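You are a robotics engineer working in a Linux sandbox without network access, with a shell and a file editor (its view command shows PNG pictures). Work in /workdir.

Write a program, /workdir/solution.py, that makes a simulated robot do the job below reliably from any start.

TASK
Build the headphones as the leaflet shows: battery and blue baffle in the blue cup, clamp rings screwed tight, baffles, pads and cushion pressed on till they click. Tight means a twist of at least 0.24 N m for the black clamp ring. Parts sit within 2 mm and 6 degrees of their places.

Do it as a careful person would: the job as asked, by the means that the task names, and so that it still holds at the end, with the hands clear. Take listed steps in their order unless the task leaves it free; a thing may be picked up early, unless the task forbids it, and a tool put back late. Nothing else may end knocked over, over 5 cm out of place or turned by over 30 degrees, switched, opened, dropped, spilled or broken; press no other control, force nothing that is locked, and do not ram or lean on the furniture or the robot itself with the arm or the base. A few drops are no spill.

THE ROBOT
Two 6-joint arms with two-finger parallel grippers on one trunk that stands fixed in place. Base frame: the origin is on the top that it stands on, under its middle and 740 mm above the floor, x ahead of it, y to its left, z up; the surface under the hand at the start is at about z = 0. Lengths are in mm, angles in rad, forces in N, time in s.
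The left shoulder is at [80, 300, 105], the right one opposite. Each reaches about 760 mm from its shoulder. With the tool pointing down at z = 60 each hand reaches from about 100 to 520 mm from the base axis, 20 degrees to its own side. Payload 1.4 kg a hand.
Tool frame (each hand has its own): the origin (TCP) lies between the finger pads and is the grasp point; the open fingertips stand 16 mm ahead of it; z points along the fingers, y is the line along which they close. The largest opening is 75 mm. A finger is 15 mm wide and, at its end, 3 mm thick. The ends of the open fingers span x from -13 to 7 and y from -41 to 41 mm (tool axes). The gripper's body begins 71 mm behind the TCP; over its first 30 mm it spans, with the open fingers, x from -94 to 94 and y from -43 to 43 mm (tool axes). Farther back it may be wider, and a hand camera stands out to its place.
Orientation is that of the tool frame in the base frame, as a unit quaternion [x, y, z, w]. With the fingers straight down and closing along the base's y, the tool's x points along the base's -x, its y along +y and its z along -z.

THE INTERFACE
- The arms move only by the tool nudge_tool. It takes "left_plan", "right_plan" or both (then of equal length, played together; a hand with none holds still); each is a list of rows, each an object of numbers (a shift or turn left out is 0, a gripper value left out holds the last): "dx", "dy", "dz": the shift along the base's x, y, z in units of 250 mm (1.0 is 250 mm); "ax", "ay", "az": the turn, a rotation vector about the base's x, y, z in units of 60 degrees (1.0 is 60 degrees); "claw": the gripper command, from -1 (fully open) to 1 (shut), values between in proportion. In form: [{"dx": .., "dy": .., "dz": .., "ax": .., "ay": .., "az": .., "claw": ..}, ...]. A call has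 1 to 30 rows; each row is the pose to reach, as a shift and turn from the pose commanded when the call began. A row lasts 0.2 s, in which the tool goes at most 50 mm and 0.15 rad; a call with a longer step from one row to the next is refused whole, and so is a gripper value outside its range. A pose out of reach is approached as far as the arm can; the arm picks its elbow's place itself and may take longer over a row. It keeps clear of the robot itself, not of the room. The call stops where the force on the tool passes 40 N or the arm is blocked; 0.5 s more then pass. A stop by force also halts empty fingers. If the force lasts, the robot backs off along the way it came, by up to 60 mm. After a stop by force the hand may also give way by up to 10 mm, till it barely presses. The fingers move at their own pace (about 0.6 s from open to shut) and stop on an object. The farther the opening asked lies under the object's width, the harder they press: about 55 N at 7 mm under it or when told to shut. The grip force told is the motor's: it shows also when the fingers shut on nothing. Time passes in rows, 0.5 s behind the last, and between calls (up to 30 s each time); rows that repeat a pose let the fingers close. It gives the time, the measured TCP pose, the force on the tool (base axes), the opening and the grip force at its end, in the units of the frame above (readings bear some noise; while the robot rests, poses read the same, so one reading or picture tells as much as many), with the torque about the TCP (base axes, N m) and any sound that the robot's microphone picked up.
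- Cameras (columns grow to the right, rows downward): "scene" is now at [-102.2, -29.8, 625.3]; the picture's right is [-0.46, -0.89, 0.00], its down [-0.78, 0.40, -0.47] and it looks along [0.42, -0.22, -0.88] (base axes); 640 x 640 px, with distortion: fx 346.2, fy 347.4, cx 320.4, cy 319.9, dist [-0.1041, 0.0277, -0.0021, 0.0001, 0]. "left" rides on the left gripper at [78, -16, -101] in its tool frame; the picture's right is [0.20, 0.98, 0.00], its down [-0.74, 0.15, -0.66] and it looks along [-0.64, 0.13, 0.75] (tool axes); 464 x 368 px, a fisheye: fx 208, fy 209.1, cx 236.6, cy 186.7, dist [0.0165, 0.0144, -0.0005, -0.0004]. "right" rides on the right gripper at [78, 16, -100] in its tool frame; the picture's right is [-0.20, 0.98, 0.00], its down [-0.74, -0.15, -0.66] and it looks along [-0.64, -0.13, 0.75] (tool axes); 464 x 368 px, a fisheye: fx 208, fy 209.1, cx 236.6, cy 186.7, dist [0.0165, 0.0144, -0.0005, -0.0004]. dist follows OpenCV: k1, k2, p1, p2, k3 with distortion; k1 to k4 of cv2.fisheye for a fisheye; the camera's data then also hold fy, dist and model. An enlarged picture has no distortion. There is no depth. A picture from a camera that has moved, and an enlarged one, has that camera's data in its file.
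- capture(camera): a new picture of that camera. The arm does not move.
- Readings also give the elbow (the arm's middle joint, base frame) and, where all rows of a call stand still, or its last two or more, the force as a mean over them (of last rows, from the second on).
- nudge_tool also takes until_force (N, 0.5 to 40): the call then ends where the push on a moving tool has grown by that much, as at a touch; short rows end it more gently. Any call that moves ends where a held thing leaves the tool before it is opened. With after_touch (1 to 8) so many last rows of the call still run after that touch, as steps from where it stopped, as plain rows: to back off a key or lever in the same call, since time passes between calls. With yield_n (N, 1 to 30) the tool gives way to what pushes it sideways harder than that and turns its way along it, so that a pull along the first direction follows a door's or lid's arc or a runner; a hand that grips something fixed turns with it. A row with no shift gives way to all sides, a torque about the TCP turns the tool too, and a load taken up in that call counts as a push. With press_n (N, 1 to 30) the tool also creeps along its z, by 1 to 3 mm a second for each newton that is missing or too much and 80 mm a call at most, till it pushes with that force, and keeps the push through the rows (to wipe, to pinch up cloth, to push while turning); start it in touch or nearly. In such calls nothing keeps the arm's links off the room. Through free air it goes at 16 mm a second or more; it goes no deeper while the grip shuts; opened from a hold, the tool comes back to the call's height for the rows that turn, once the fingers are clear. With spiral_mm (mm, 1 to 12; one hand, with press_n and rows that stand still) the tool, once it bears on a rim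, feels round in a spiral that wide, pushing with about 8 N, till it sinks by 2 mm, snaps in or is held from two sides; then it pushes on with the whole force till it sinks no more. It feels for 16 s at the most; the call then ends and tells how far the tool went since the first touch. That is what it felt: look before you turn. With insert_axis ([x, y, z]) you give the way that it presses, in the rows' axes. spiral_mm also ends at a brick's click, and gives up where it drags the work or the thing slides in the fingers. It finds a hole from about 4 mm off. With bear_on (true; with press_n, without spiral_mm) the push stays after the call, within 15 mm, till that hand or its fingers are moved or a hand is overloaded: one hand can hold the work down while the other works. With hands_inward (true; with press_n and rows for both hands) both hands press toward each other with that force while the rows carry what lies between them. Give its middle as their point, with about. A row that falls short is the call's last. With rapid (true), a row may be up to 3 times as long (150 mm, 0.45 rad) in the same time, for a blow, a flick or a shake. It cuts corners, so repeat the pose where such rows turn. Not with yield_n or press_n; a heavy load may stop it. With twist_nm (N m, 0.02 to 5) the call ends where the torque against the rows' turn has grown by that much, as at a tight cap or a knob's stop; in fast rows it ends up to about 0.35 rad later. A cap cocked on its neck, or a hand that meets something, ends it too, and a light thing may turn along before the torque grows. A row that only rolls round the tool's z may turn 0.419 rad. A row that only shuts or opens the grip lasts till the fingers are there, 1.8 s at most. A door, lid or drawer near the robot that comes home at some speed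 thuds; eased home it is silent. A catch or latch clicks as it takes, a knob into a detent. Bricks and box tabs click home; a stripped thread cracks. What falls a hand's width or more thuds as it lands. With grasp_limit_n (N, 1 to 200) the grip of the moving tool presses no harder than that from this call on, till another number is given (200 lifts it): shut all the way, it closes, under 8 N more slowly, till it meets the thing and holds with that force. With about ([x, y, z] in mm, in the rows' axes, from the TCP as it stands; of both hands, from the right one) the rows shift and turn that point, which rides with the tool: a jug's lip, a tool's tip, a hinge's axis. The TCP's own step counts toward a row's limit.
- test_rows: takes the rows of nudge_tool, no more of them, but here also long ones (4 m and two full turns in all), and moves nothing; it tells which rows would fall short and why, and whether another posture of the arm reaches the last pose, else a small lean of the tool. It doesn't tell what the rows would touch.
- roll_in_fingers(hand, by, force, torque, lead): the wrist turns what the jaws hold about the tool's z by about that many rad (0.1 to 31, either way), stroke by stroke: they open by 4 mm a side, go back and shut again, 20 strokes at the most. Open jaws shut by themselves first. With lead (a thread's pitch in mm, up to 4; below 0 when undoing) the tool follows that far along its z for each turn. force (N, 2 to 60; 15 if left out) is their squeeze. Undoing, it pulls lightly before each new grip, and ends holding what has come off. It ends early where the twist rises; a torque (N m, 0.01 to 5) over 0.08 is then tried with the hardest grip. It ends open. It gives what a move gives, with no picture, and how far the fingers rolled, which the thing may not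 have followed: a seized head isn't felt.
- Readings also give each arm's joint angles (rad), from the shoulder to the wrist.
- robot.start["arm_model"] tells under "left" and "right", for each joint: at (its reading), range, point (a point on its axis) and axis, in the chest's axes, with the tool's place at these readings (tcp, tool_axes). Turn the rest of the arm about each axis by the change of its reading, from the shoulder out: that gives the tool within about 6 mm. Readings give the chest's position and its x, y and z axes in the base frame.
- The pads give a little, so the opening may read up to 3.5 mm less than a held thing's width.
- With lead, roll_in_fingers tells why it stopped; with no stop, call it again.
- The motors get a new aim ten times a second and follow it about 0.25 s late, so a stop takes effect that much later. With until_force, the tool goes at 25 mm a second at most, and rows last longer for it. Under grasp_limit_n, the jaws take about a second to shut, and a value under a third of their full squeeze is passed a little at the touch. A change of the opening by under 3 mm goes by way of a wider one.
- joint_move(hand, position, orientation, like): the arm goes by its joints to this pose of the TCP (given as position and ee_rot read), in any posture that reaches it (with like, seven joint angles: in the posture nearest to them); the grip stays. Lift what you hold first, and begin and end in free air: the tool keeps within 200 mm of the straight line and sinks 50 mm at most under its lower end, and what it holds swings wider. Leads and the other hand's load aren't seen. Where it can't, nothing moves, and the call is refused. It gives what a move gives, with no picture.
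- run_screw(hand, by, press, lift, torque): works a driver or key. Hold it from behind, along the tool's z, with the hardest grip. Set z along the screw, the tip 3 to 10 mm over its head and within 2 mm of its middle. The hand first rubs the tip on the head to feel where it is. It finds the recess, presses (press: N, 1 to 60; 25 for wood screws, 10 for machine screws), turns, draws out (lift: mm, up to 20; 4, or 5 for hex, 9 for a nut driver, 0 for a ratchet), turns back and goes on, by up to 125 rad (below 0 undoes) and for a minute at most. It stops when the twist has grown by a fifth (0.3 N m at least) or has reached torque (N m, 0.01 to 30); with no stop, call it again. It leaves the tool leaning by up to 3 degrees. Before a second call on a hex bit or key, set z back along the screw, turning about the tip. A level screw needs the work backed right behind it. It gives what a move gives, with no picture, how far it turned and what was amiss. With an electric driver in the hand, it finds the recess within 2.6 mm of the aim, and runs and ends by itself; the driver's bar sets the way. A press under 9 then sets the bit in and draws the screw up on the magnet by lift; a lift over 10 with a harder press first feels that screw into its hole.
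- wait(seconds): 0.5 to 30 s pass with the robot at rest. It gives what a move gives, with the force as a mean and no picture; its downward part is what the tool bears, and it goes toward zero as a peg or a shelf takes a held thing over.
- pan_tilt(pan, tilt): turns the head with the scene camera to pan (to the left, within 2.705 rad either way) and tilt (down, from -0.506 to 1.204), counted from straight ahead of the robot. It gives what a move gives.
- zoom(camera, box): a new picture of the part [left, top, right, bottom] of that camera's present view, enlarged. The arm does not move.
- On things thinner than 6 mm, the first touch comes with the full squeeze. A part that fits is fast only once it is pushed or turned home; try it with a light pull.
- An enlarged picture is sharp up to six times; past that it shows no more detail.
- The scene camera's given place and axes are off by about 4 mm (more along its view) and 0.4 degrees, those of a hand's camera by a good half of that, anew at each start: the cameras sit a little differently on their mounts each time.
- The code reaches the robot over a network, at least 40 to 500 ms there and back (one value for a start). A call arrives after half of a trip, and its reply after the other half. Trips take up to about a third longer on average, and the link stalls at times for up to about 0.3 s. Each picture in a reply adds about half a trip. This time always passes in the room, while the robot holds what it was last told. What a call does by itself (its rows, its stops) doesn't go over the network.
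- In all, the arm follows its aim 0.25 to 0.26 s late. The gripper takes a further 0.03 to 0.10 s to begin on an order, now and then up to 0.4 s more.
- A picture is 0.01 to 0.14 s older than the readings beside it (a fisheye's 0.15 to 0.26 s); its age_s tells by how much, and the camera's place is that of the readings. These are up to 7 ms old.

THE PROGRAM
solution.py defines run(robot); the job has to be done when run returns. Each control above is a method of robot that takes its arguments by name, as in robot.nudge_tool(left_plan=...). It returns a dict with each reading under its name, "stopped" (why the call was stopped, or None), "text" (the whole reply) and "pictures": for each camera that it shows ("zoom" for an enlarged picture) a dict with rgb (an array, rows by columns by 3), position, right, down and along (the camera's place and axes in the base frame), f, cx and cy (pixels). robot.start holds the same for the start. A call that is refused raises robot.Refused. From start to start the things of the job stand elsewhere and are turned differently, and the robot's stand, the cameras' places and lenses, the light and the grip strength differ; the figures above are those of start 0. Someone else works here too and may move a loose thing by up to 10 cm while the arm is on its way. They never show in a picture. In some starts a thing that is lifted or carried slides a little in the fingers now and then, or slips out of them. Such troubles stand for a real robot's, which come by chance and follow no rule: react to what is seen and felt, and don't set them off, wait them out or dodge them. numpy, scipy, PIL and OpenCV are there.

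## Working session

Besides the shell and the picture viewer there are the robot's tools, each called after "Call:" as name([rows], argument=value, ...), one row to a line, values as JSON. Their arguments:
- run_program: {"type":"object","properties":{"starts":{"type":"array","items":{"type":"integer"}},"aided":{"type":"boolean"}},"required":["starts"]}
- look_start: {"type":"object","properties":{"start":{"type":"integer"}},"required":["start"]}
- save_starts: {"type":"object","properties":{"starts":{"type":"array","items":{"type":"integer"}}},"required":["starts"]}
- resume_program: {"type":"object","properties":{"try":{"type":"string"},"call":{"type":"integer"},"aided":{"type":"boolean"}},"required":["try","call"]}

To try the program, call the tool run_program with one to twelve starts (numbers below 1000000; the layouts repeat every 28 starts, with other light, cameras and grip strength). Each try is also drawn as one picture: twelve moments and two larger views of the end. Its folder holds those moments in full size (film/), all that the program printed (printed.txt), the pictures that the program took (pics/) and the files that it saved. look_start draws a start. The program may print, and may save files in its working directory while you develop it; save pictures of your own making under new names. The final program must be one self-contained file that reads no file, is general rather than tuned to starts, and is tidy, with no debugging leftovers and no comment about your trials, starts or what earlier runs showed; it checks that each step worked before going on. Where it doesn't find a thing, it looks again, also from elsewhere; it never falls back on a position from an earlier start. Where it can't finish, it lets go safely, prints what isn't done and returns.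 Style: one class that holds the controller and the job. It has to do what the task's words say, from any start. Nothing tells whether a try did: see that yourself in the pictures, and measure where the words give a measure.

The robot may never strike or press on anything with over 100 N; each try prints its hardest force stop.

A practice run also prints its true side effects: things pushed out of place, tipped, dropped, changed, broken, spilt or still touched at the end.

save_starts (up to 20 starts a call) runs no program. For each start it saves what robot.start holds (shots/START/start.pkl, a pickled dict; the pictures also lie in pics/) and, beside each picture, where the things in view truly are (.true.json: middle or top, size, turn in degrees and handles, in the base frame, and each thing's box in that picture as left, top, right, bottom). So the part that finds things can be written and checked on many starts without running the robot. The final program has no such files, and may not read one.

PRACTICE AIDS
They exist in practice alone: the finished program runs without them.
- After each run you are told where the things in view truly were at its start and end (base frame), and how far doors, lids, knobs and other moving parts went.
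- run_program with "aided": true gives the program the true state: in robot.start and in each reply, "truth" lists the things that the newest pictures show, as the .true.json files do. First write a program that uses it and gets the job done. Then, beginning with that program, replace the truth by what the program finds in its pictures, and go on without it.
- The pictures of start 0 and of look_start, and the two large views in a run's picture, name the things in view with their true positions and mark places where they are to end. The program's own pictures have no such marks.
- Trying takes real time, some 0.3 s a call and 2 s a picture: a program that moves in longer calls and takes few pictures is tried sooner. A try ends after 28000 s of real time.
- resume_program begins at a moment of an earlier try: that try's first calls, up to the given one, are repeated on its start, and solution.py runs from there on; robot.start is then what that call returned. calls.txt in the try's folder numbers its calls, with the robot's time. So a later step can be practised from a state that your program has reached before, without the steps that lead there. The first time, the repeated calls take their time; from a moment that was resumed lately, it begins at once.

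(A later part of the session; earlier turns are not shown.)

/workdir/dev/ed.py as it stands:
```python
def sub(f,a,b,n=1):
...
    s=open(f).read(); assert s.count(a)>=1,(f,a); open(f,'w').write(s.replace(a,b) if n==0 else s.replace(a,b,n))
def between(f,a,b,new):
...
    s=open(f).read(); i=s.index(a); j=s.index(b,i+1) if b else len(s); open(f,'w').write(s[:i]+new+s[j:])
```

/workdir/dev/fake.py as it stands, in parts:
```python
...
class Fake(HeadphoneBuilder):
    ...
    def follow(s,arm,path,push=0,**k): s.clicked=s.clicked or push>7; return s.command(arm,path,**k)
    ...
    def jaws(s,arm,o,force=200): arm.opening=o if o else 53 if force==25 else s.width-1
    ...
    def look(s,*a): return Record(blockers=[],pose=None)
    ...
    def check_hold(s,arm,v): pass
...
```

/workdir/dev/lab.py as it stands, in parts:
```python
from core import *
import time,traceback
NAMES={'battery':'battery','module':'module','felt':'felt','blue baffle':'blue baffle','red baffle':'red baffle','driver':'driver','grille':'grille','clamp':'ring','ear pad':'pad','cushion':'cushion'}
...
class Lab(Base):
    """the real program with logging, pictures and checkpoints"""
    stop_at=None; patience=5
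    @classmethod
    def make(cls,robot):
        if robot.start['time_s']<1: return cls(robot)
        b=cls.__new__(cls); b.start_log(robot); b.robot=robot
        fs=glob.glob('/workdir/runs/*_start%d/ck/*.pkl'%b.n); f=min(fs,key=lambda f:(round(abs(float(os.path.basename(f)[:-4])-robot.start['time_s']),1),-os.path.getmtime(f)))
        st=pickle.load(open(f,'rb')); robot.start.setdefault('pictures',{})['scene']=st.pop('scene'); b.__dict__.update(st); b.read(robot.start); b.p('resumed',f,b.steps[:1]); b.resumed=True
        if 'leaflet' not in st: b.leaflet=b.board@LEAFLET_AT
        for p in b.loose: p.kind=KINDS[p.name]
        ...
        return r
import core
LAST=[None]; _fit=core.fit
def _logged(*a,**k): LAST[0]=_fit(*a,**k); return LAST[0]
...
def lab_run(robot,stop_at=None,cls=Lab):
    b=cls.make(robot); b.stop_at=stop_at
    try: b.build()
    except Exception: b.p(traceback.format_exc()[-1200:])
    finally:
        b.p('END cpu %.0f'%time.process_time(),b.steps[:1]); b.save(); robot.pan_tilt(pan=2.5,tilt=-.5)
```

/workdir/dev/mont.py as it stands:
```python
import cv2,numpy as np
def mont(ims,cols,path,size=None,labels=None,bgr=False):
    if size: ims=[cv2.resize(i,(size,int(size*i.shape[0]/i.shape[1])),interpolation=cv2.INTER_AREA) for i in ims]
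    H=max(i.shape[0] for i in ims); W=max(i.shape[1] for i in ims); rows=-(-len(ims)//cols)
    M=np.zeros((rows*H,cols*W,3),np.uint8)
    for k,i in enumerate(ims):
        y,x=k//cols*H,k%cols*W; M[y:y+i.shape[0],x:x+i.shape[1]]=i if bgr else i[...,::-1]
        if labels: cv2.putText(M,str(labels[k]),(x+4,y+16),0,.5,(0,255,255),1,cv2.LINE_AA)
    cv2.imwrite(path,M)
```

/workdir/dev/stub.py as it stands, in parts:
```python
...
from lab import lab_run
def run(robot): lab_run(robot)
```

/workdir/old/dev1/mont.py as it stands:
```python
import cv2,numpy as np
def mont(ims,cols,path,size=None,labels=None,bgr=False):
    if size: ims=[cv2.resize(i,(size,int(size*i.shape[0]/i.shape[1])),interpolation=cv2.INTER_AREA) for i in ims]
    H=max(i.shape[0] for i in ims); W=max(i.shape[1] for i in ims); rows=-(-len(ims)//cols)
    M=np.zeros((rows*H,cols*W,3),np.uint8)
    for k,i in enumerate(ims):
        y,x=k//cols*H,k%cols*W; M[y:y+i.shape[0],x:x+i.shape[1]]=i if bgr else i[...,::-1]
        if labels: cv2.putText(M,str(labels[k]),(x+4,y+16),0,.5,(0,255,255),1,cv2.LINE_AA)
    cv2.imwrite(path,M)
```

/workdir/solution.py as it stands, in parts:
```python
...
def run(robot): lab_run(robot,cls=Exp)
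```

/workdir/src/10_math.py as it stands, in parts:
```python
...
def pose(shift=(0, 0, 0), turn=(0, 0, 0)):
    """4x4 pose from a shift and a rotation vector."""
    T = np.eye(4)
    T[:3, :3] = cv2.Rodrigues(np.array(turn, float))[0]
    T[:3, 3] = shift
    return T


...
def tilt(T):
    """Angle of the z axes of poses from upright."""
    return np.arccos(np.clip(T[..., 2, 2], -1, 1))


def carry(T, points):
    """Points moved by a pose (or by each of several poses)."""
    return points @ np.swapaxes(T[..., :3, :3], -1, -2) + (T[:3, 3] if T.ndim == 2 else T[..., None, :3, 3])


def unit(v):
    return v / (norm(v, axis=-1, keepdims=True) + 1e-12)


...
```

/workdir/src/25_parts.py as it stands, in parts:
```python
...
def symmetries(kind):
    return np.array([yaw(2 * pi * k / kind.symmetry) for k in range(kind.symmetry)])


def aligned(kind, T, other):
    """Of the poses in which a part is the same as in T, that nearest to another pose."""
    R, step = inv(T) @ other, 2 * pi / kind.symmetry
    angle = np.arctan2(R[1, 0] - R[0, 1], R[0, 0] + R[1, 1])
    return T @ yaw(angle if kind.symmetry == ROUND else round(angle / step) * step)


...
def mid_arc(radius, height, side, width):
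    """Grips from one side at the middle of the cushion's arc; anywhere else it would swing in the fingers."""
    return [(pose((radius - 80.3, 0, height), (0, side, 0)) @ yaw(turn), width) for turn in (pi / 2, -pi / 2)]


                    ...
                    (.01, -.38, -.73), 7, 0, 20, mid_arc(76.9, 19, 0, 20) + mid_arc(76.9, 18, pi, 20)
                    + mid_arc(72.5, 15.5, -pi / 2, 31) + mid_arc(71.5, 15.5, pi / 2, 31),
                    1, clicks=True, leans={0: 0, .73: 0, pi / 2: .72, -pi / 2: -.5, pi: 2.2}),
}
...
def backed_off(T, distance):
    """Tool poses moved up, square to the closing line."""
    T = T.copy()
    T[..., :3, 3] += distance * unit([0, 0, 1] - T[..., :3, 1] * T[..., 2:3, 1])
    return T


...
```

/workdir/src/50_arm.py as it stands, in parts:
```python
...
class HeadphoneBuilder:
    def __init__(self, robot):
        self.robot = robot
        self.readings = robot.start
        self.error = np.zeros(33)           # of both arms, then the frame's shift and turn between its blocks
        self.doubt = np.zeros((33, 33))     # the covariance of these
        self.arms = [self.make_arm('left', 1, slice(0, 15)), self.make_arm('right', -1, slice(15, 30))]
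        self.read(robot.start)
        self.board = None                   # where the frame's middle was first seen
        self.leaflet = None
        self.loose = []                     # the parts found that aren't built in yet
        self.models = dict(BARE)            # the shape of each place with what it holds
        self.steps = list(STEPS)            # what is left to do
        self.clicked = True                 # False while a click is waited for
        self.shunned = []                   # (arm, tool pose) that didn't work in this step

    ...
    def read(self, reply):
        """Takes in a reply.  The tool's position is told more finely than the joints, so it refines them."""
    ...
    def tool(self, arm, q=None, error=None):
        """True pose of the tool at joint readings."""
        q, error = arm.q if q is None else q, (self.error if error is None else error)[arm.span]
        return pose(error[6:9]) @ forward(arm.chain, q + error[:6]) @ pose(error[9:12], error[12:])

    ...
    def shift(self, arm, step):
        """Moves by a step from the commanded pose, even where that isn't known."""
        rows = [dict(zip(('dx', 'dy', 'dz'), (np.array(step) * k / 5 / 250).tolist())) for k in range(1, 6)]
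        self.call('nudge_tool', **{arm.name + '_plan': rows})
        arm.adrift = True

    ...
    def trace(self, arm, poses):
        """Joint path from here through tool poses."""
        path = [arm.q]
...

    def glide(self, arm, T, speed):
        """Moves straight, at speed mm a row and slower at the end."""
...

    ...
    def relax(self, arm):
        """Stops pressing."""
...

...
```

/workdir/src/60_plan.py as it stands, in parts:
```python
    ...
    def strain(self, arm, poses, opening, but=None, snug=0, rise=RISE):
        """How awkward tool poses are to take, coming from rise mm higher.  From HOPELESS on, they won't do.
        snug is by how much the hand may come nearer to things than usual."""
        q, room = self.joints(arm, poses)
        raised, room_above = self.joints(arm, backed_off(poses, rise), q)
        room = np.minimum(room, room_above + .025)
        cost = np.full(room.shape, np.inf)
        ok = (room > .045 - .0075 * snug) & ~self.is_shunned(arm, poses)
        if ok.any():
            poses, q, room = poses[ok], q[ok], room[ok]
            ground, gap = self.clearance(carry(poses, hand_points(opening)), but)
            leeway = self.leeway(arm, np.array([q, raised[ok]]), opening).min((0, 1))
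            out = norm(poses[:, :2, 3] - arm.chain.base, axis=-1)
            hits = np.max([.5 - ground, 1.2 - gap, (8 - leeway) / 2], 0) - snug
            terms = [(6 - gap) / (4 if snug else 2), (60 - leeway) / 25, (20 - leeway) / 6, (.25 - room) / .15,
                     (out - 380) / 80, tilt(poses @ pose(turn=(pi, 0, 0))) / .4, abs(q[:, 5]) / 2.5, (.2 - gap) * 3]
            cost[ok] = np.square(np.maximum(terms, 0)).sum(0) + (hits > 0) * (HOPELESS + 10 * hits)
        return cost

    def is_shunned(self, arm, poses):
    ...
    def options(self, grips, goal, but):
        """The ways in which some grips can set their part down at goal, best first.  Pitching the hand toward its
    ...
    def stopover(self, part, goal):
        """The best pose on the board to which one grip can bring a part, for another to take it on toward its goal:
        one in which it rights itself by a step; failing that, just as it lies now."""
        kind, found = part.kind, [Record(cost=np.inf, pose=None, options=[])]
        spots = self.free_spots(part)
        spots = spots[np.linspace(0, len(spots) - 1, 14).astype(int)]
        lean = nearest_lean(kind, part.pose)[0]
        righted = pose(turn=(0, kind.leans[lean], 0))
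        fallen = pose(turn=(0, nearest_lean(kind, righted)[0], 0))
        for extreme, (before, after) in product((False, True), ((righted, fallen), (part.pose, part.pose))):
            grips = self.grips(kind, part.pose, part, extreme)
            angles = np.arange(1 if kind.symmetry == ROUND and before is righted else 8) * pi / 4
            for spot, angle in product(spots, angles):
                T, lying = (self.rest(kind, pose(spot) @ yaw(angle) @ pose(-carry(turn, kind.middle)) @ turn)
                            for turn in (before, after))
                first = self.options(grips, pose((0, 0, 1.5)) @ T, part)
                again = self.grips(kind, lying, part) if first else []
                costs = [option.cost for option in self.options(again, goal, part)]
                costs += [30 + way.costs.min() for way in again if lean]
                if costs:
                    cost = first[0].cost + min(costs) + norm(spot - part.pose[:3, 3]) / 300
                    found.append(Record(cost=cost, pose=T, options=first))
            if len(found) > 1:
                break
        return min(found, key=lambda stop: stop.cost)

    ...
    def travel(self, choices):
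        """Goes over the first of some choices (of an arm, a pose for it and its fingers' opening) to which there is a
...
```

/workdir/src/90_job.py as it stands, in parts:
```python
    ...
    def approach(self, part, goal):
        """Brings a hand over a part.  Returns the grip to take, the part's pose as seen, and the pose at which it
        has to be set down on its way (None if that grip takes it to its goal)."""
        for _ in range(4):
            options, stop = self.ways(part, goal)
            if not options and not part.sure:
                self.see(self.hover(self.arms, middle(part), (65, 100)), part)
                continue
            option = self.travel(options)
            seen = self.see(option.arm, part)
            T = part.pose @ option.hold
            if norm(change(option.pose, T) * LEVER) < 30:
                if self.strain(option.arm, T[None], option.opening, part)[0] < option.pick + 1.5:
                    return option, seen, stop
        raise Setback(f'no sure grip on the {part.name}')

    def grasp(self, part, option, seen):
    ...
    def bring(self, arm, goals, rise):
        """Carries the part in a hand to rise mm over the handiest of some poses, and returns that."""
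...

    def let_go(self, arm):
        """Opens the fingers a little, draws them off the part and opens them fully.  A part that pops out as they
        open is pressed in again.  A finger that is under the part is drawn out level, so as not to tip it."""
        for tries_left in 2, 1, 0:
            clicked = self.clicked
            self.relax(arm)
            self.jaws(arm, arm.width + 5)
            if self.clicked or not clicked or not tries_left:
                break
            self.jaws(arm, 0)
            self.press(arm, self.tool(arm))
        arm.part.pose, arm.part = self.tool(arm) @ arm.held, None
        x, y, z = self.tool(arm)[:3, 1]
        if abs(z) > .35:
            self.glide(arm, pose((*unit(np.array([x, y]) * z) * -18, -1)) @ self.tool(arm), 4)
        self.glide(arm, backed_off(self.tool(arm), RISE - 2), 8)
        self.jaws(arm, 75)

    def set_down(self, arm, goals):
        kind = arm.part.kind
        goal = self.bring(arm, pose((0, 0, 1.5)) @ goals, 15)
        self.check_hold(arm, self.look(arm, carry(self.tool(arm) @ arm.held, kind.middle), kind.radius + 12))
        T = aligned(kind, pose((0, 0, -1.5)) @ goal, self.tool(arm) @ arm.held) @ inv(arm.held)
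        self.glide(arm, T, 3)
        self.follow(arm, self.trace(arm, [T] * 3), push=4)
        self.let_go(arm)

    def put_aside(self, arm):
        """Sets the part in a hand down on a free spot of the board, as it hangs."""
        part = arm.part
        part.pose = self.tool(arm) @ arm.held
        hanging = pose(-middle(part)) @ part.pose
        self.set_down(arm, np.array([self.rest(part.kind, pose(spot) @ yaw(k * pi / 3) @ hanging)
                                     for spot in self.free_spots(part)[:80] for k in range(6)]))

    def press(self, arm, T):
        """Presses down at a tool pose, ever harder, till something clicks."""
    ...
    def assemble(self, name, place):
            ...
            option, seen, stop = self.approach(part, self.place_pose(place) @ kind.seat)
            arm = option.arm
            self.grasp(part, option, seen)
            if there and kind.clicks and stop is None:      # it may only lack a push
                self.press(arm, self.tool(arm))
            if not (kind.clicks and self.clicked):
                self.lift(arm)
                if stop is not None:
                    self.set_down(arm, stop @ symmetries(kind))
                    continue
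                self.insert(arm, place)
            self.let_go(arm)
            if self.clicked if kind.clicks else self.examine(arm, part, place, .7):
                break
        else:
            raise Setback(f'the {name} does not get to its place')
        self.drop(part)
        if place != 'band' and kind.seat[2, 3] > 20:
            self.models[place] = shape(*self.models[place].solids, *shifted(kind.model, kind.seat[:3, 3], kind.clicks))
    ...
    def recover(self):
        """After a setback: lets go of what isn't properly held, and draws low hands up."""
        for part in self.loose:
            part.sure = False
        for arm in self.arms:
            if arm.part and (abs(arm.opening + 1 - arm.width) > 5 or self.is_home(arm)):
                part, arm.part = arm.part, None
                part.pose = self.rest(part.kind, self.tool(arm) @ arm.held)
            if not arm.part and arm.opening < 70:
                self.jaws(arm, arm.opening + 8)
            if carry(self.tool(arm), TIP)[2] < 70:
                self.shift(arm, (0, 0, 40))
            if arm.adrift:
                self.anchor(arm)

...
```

```bash
cd /workdir; export PYTHONPATH=$PYTHONPATH:dev; cat dev/ed.py; python3 - <<'EOF'
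from ed import *
between('90_job','    def let_go(self, arm):','    def put_aside(self, arm):','''    def let_go(self, arm):
        """Opens the fingers a little, draws them off the part and opens them fully.  A part that pops out as they
        open is pressed in again.  A finger that is under the part is drawn out low, so as not to tip it."""
        x, y, z = self.tool(arm)[:3, 1]
        under = abs(z) > .35
        for tries_left in 2, 1, 0:
            clicked = self.clicked
            self.relax(arm)
            self.jaws(arm, arm.width + (8 if under else 5))
            if self.clicked or not clicked or not tries_left:
                break
            self.jaws(arm, 0)
            self.press(arm, self.tool(arm))
        arm.part.pose, arm.part = self.tool(arm) @ arm.held, None
        if under:
            ahead = unit(np.array([x, y, 0]) * z) + self.tool(arm)[:3, 2]
            self.glide(arm, pose(unit(ahead) * -14) @ self.tool(arm), 4)
        self.glide(arm, backed_off(self.tool(arm), RISE - 2), 8)
        self.jaws(arm, 75)

    def set_down(self, arm, goals):
        """Sets the part in a hand down at the handiest of some poses, feeling for what bears it."""
        kind = arm.part.kind
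        goal = self.bring(arm, pose((0, 0, 1.5)) @ goals, 15)
        self.check_hold(arm, self.look(arm, carry(self.tool(arm) @ arm.held, kind.middle), kind.radius + 12))
        T = aligned(kind, pose((0, 0, -1.5)) @ goal, self.tool(arm) @ arm.held) @ inv(arm.held)
        self.glide(arm, T, 3)
        for _ in range(4):
            self.follow(arm, self.trace(arm, [T] * 3), push=5)
            rise = carry(self.tool(arm) - T, TIP)[2]
            if abs(rise) < 1.6:
                break
            T = pose((0, 0, rise)) @ T
        self.let_go(arm)

''')
sub('25_parts','pi / 2: .72','pi / 2: .96')
sub('25_parts','mid_arc(72.5, 15.5, -pi / 2, 31)','mid_arc(73.1, 15.5, -pi / 2, 31)')
sub('90_job','''            if carry(self.tool(arm), TIP)[2] < 70:
                self.shift(arm, (0, 0, 40))
''','''            x, y, z = carry(self.tool(arm), TIP) - [*arm.chain.base, 0]
            if z < 70:                      # an arm that is stretched out can't go straight up
                self.shift(arm, (*unit(np.array([x, y])) * -15 * (np.hypot(x, y) > 430), 40))
''')
EOF
grep -n "def put_aside" src/90_job.py; dev/st 034_start44 'cushion' 70 150
```

```text
def sub(f,a,b,n=1):
    f='/workdir/src/'+f.removesuffix('.py')+'.py' if '/' not in f else '/workdir/'+f
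    s=open(f).read(); assert s.count(a)>=1,(f,a); open(f,'w').write(s.replace(a,b) if n==0 else s.replace(a,b,n))
def between(f,a,b,new):
    f='/workdir/src/'+f.removesuffix('.py')+'.py' if '/' not in f else '/workdir/'+f
    s=open(f).read(); i=s.index(a); j=s.index(b,i+1) if b else len(s); open(f,'w').write(s[:i]+new+s[j:])
99:    def put_aside(self, arm):
[56 85] STEP assemble cushion band cpu 31
[62 96] see cushion right 0.88 [-2.4 -1.8 -3.6 -0.4 -3 1 ] tilt 90 dz -2.6
[62 96] option right cost 16.9 pick 9.5 pitch 1.82 at [533 -229 15.] stop [380 -156 21.]
[64 103] see cushion right 0.82 [-0.2 0.7 -0.8 -0.1 -0.4 0 ] tilt 90 dz -0.8
[70 110] held 0.86 [0.6 -5.1 -3.4 -6.8 -0.1 -0 ] 31.6
[85 140] see cushion right 0.90 [21.7 -2.2 7.9 -1.3 62.8 0.8] tilt 91 dz 0.6
[89 153] see cushion right 0.98 [-3.4 -1 -1.8 0.4 -0.1 0.7] tilt 90 dz -1.5
[89 153] option right cost 7.7 pick 0.4 pitch 1.57 at [415 -157 27.] stop [380 -156 21.]
[91 155] see cushion right 0.99 [-0.5 2 -1.5 0.1 -0.6 0.3] tilt 90 dz -1.2
[95 160] held 0.96 [-0.2 0.5 -0.3 -0.3 0.1 0.3] 30.4
[112 201] see cushion left 0.69 [1.9 -3.9 -4.4 0.4 -28 1.1] tilt 0 dz 6.7
[119 229] see cushion right 0.89 [-5.9 1.7 -3.5 0.1 0 0.5] tilt 0 dz -3.5
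[119 229] option right cost 0.8 pick 0.5 pitch 0.00 at [385 -156 28.] stop [403 -136 12.]
[121 231] see cushion right 0.85 [-0.3 -0 -3.8 0 -0 -0.1] tilt 0 dz -3.8
[125 236] held 0.83 [0.9 -0.5 -0.9 -1 1.1 4 ] 19.1
[141 277] see cushion left 0.74 [6.4 -3.1 8 0.1 -0.3 -0 ] tilt 0 dz 6.1
[144 288] see cushion left 0.66 [2.2 2 7.2 0.1 -0 0.5] tilt 0 dz 7.3
[151 314] see cushion right 0.82 [-8.7 1.2 -2.4 -0 0.1 -0 ] tilt 0 dz -2.4
[151 314] option right cost 0.6 pick 0.3 pitch 0.00 at [394 -136 28.] stop [403 -136 12.]
[153 315] see cushion right 0.84 [-0.2 0.1 -2.2 0 0 -0.2] tilt 0 dz -2.2
[157 320] held 0.69 [-0.1 0.4 -0.4 -0.7 1 2.4] 19.2
[172 352] see cushion left 0.74 [6.1 -3.1 7.4 -0.1 -0.2 -0.2] tilt 0 dz 6.4
[179 378] see cushion right 0.80 [-6.7 2.9 -2.1 0 0.2 0.4] tilt 0 dz -2.0
[179 378] option right cost 0.5 pick 0.3 pitch 0.00 at [393 -135 28.] stop [403 -136 12.]
[181 380] see cushion right 0.87 [0.4 1 -2.1 -0 -0 0 ] tilt 0 dz -2.1
[185 385] held 0.74 [1.1 0.6 -0.1 -1.7 0.9 2.3] 19.0
[200 417] see cushion left 0.74 [6.1 -2.8 8 0 -0.5 -0.4] tilt 0 dz 6.4
[203 429] see cushion left 0.69 [2.4 2.2 7.3 0.1 -0 0.5] tilt 0 dz 7.4
[206 438] see cushion left 0.73 [-2 -2.3 6 -0 -0 -0.5] tilt 0 dz 5.9
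[209 448] see cushion left 0.68 [1.9 2 7.3 0 0 0.4] tilt 0 dz 7.3
[209 448] SETBACK no sure grip on the cushion ['approach', 'approach']
[214 459] see cushion left 0.71 [-2.2 -2.1 6 -0 -0 -0.5] tilt 0 dz 5.9
[217 470] see cushion left 0.68 [2.3 1.9 7.1 0 0 0.5] tilt 0 dz 7.2
[220 478] see cushion left 0.76 [-2.3 -1.7 5.8 -0 -0 -0.4] tilt 0 dz 5.8
[223 488] see cushion left 0.65 [2.3 1.8 7.2 0 -0 0.4] tilt 0 dz 7.2
[223 488] SETBACK no sure grip on the cushion ['approach', 'approach']
[224 489] Traceback (most recent call last):
 File "/workdir/dev/lab.py", line 112, in lab_run
 try: b.build()
 ~~~~~~~^^
 File "SRC", line 1683, in build
 self.do_steps()
 ~~~~~~~~~~~~~^^
 File "solution.py", line 10, in do_steps
 super().do_steps()
 ~~~~~~~~~~~~~~~~^^
 File "SRC", line 1677, in do_steps
 self.attempt(self.assemble, name, place)
 ~~~~~~~~~~~~^^^^^^^^^^^^^^^^^^^^^^^^^^^^
 File "/workdir/dev/lab.py", line 67, in attempt
 return super().attempt(act,*a)
 ~~~~~~~~~~~~~~~^^^^^^^^
 File "SRC", line 1648, in attempt
 return action(*arguments)
 File "/workdir/dev/lab.py", line 62, in act
 try: return action(*a)
 ~~~~~~^^^^
 File "SRC", line 1549, in assemble
 option, seen, stop = self.approach(part, self.place_pose(place) @ kind.seat)
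 ~~~~~~~~~~~~~^^^^^^^^^^^^^^^^^^^^^^^^^^^^^^^^^^^^^^^^^^
 File "solution.py", line 6, in approach
 if s.readings['time_s']>480: raise KeyError('time')
 ^^^^^^^^^^^^^^^^^^^^^^
KeyError: 'time'

[224 489] END cpu 172 [('cushion', 'band')]
```

```bash
cd /workdir; export PYTHONPATH=$PYTHONPATH:dev; python3 - <<'EOF'
from ed import *
sub('60_plan','''(.25 - room) / .15,
                     (out - 380) / 80, tilt(poses @ pose(turn=(pi, 0, 0))) / .4, abs(q[:, 5]) / 2.5, (.2 - gap) * 3]''','''(.25 - room) / .15,
                     (.11 - room) / .03, (out - 380) / 80, tilt(poses @ pose(turn=(pi, 0, 0))) / .4, abs(q[:, 5]) / 2.5,
                     (.2 - gap) * 3]''')
sub('60_plan','''                first = self.options(grips, pose((0, 0, 1.5)) @ T, part)
''','''                first = [] if self.is_shunned(None, T) else self.options(grips, pose((0, 0, 1.5)) @ T, part)
''')
sub('90_job','''                    self.set_down(arm, stop @ symmetries(kind))
''','''                    self.set_down(arm, stop @ symmetries(kind))
                    self.shunned += [(None, stop)] * (not tilt(stop))
''')
sub('90_job','''            option = self.travel(options)
            seen = self.see(option.arm, part)
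''','''            option, known = self.travel(options), part.sure
            seen = self.see(option.arm, part)
''')
sub('90_job','''                    return option, seen, stop
''','''                    return option, seen, stop
                self.shunned += [(option.arm, option.pose)] * known
''')
sub('90_job','''self.shunned += [(None, stop)] * (not tilt(stop))''','''self.shunned.append((None, stop))''')
sub('50_arm','''# (arm, tool pose) that didn't work in this step''','''# (arm, tool pose) and (None, stopover) not to be tried again in this step''')
EOF
cat src/80_find.py; cat src/30_vision.py | sed -n 1,200p | head -0; time dev/fk 3 2 16 26 3
```

```text
    # ------------------------------------------------------------ finding things

    def table_points(self, low, high):
        """A grid on the board and the table between two corners, but for the cups and the leaflet."""
        points = grid(low, high)
        points[:, 2] = BOARD_TOP * on_board(self.board, points)
        x, y, _ = abs(carry(inv(self.place_pose('blue')), points) + [0, 66, 0]).T
        ahead, aside, _ = carry(inv(self.leaflet), points).T
        return points[(np.hypot(x, y - 66) > 45) & ((ahead < -12) | (abs(aside) > 220))]

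    def in_sight(self, view, points):
        """Which points are in a view and not behind an arm."""
        camera = view.pose[:3, 3]
        seen = in_frame(view, project(view, points), 25)
        links = np.vstack([self.body(arm, arm.q) for arm in self.arms]) - camera
        links = links[norm(links, axis=1) > 150]
        rays, lengths = unit(points - camera), norm(points - camera, axis=1)
        for link in links:
            along = np.clip(rays @ link, 0, lengths)
            seen &= link @ link + along * (along - 2 * rays @ link) > 40 ** 2
        seen[seen] = unblocked(view, points[seen])
        return seen

    def fit_frame(self, view, guesses):
        found = locate(view, Record(model=frame_shape(BARE), symmetry=1), guesses, 25, (15, 15, 8, .01, .01, .08))
        T = found.pose
        ray = T[:3, 3] - view.pose[:3, 3]
        return pose(T[:3, 3] + ray * (BOARD_TOP - T[2, 3]) / ray[2]) @ yaw(np.arctan2(T[1, 0], T[0, 0])), found.score

    def find_leaflet(self, view):
        """Finds where along the board's far edge the leaflet stands, by its print."""
        y, z = np.mgrid[-270:270:2., 110:280:4.]
        grey = sample(view.rgb, project(view, carry(self.board @ LEAFLET_AT, np.stack([0 * y, y, z], -1)))).mean(-1)
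        ink = abs(np.diff(grey)).mean(1)
        sums = np.convolve(np.minimum(ink, np.median(ink)), np.ones(205), 'valid')
        self.leaflet = self.board @ LEAFLET_AT @ pose((0, y[sums.argmax() + 102, 0], 0))

    def find_frame(self):
        """Finds the headphone frame by its dark cups: first roughly, then with the arms out of the way."""
        for y in 0, -250, 250:
            whole = self.face(np.array([330., y, 0]))
            points = grid((120, -600), (520, 600)) + OVER + [0, 0, BOARD_TOP]
            spots = likely_spots(whole, CUP, points[in_frame(whole, project(whole, points))])
            for _, (point, _) in zip(range(5), spots):
                view = self.picture('scene', whole, point + [50, 0, 0], 210)
                guesses = [pose((*point[:2], BOARD_TOP)) @ yaw(angle) @ inv(PLACES[place])
                           for place in TINT for angle in (0, -.15, .15)]
                board, score = self.fit_frame(view, guesses)
                if score > .3:
                    self.board, self.leaflet = board, board @ LEAFLET_AT
                    self.make_homes()
                    for arm in self.arms:
                        self.park(arm)
                    whole = self.face(board[:3, 3])
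                    self.board, score = self.fit_frame(self.picture('scene', whole, board[:3, 3], 160), [board])
                    if score > .6:
                        self.find_leaflet(whole)
                        self.doubt[30:, 30:] = spread(1, 1, .01)
                        return
                    break
        self.board = None
        raise Setback('the headphone frame is not to be seen')

    def guesses(self, kind, point):
        """The ways in which a part may lie at a point: flat, tipped over a near edge of the board, or awry in a cup."""
        tips, in_cup = [np.eye(4)], self.place_at(point) in TINT
        for angle in np.arange(0, 8, 1 if in_cup else 2) * pi / 4:
            out, axis = (self.board @ yaw(angle))[:3, :2].T
            if in_cup or np.diff(on_board(self.board, point + np.outer([-kind.radius - 6, 14], out)) * 1) < 0:
                tips += [pose(turn=axis * np.arctan(slope / kind.radius)) for slope in (5, 10, 17)]
        turns = np.arange(12 // kind.symmetry or 1) * pi / 6
        return [self.rest(kind, pose(point) @ tip @ yaw(angle) @ pose(turn=(0, lean, 0)) @ pose(-kind.middle))
                for tip in tips for angle in turns for lean in kind.leans]

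    def missing(self, name):
        return sum(step[0] == name for step in self.steps) - sum(part.name == name for part in self.loose)

    def note(self, name, T, merit):
        """Enters a part that was seen, unless better ones were seen in its place or of its kind."""
        kind = KINDS[name]
        part = Record(name=name, kind=kind, pose=T, merit=merit, sure=False)
        rivals = [other for other in self.loose if norm(middle(other) - middle(part)) < max(kind.slim, other.kind.slim)]
        if all(other.merit < merit for other in rivals):
            self.loose = [other for other in self.loose if not any(other is rival for rival in rivals)] + [part]
            if self.missing(name) < 0:
                self.drop(min((other for other in self.loose if other.name == name), key=lambda other: other.merit))

    def drop(self, part):
        self.loose = [other for other in self.loose if other is not part]

    def search(self, view, points):
        """Notes the parts that a view shows at some points.  Tells which of the points it shows."""
        seen = self.in_sight(view, points)
        for name, kind in KINDS.items():
            spots = likely_spots(view, kind, points[seen] + [0, 0, .8 * kind.height], self.board)
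            for _, (point, likeness) in zip(range(3 * (name in dict(self.steps))), spots):
                if any(norm(middle(part) - point) < part.kind.slim + 8 and part.merit > 1.45 for part in self.loose):
                    continue
                found = locate(view, kind, self.guesses(kind, point), kind.radius / 3 + 5, (5, 5, 5, .05, .05, .2))
                T = found.pose
                for _ in range(2):
                    ray = T[:3, 3] - view.pose[:3, 3]
                    T = pose(ray * (self.rest(kind, T) - T)[2, 3] / ray[2]) @ T
                if found.score > .3 and found.score + likeness > 1.15:
                    self.note(name, T, found.score + likeness)
        return seen

    def survey(self, wanted):
        """Looks for the parts: from the head, then with the hands where the head can't see and, if one of the
        wanted kind is still missing, everywhere."""
        for arm in self.arms:
            self.park(arm)
        points = self.table_points((-70, self.board[1, 3] - 500), (660, self.board[1, 3] + 500))
        whole, unseen = self.face(self.board[:3, 3]), np.ones(len(points), bool)
        for x, y in product((-220, 80), (-300, 0, 300)):
            unseen &= ~self.search(self.picture('scene', whole, carry(self.board, np.array([x, y, 0])), 230), points)
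        for todo, names in (unseen, list(KINDS)), (np.ones(len(points), bool), [wanted]):
            todo &= (points[:, 0] > -20) & (points[:, 0] < 620) & (abs(points[:, 1] - self.board[1, 3]) < 450)
            while todo.sum() > 150 and any(self.missing(name) > 0 for name in names):
                few = points[todo][::todo.sum() // 300 + 1]
                point = few[np.exp(-(norm(few[:, None] - few, axis=-1) / 90) ** 2).sum(1).argmax()]
                gap = norm(points - point, axis=1)
                todo &= gap > 50
                try:
                    arm = self.hover(self.arms, point, (110, 150))
                except Setback:
                    self.recover()
                else:
                    todo[gap < 220] &= ~self.search(self.look(arm), points[gap < 220]) | (gap[gap < 220] > 170)
2 OK [358.  65.] 24s rows 1904 asks 56 | 
3 OK [ 358. -135.] 15s rows 2134 asks 56 | ring red r c18 p0.8 t20 STOP
16 OK [358. 165.] 26s rows 2028 asks 56 | cushion band l c17 p0.6 t0
26 OK [358. 165.] 24s rows 2023 asks 58 | 
real	0m50.172s
user	1m31.049s
sys	0m0.727s
```

```bash
cd /workdir; cat dev/core.py | head -40; wc -l dev/core.py
```

```text
import glob,pickle,sys,os
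_src=''.join(open(f).read() for f in sorted(glob.glob('/workdir/src/*.py')))
import linecache; linecache.cache['SRC']=(len(_src),None,_src.splitlines(True),'SRC'); exec(compile(_src,'SRC','exec'))
from mont import mont
np.set_printoptions(precision=2,suppress=True,linewidth=220)
def V(c):
    v=Record(lens={k:c[k] for k in c if k!='rgb'},raw=c['rgb'],rgb=cv2.GaussianBlur(c['rgb'].astype(np.float32),(0,0),.7),pose=axes_pose(c['position'],[c['right'],c['down'],c['along']]),blockers=[])
    return v
def drawv(v,items,scale=1.5,flip=True):
    im=cv2.resize(np.clip(getattr(v,'raw',v.rgb),0,255).astype(np.uint8),None,fx=scale,fy=scale,interpolation=cv2.INTER_CUBIC)
    for m,T in items:
        rows=outline(v,m,T) if isinstance(m,Record) else m
        if not len(rows): continue
        for u,w in zip((project(v,carry(T,rows[:,:3]))+.5)*scale-.5,rows[:,6:9]): cv2.circle(im,(int(u[0]*16),int(u[1]*16)),12,(0,255,0) if w.any() else (255,0,255),-1,cv2.LINE_AA,4)
    return np.ascontiguousarray(im[::-1,::-1]) if flip else im
def loadv(tag):
    C=[]
    for n in(2,22,23,14):
        for p in pickle.load(open(f'/workdir/runs/006_start{n}/data.pkl','rb'))['pics']:
            if tag in p['tag']: v=V(p); v.n=n; v.P=p['P']; v.tag=p['tag']; v.true=[t for t in p['truth'] if norm(np.array(t['centre'])-p['P'])<3]; C.append(v)
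    return C
def bundle(C,build,g,free,its=6,prior=spread(20,20,20,.1,.1,.1),reaches=(4,3,2,2,1.5,1.5,1.5,1.5,1.5,1.5),quiet=False):
    """C: views with .T ; build(g dict)->shape"""
    g=dict(g); ng=len(free); h=np.array([.01]*3+[1e-4]*3)
    def pts(m,v,T,idx,flip):
        e=m.edges[idx]; sight=unit(e[:,:3]-carry(inv(T),v.pose[:3,3])); side=unit(np.cross(e[:,3:6],sight))*flip
        return e[:,:3]+e[:,12:13]*side
    for it in range(its):
        n=ng+6*len(C); A=np.zeros((n,n)); B=np.zeros(n); rs=[]; m=build(g); ms=[]
        for k in free:
            for d in(.002,-.002,.0002,-.0002):
                mm=build({**g,k:g[k]+d})
                if len(mm.edges)==len(m.edges): break
            ms.append((mm,d))
        for k,v in enumerate(C):
            T=v.T; rows=outline(v,m,T,2000); U,N,ok=find_edges(v,rows,T,reaches[it]); ok=ok>1.5; rows,U,N=rows[ok],U[ok],N[ok]
            e=m.edges; sight=unit(e[:,:3]-carry(inv(T),v.pose[:3,3])); side=unit(np.cross(e[:,3:6],sight)); fl=np.where(dot(side,e[:,6:9]+e[:,9:12])<0,-1,1)[:,None]
            from scipy.spatial import cKDTree
            idx=cKDTree(e[:,:3]+e[:,12:13]*side*fl).query(rows[:,:3])[1]
            f=lambda x,mm:dot(project(v,carry(T@pose(x[:3],x[3:]),pts(mm,v,T,idx,fl[idx])))-U,N)
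87 dev/core.py
```

```bash
cd /workdir; cat > dev/mk <<'EOF'
#!/usr/bin/env python3
"""solution.py = src + lab logging in one file"""
import glob,re
src=''.join(open(f).read() for f in sorted(glob.glob('/workdir/src/*.py')))
core=open('/workdir/dev/core.py').read(); lab=open('/workdir/dev/lab.py').read()
draw=core[core.index('def drawv'):core.index('def loadv')]
lab=lab.replace('from core import *\n','').replace('import core\n','').replace('core.fit','fit').replace('patience=5','patience=7')
open('/workdir/solution.py','w').write("import os,sys,glob,pickle; os.environ['OMP_NUM_THREADS']=os.environ['OPENBLAS_NUM_THREADS']='1'\n"+src+'\nnp.set_printoptions(precision=2,suppress=True,linewidth=220)\n'+draw+lab+'def run(robot): lab_run(robot)\n')
EOF
chmod +x dev/mk; dev/mk; python3 -c "import solution"; rm -rf runs/03[1-6]_*/pics; df -h /workdir | tail -1; cp -r src old/src_037
```

```text
/dev/vda        252G  3.1G   79G   4% /
```

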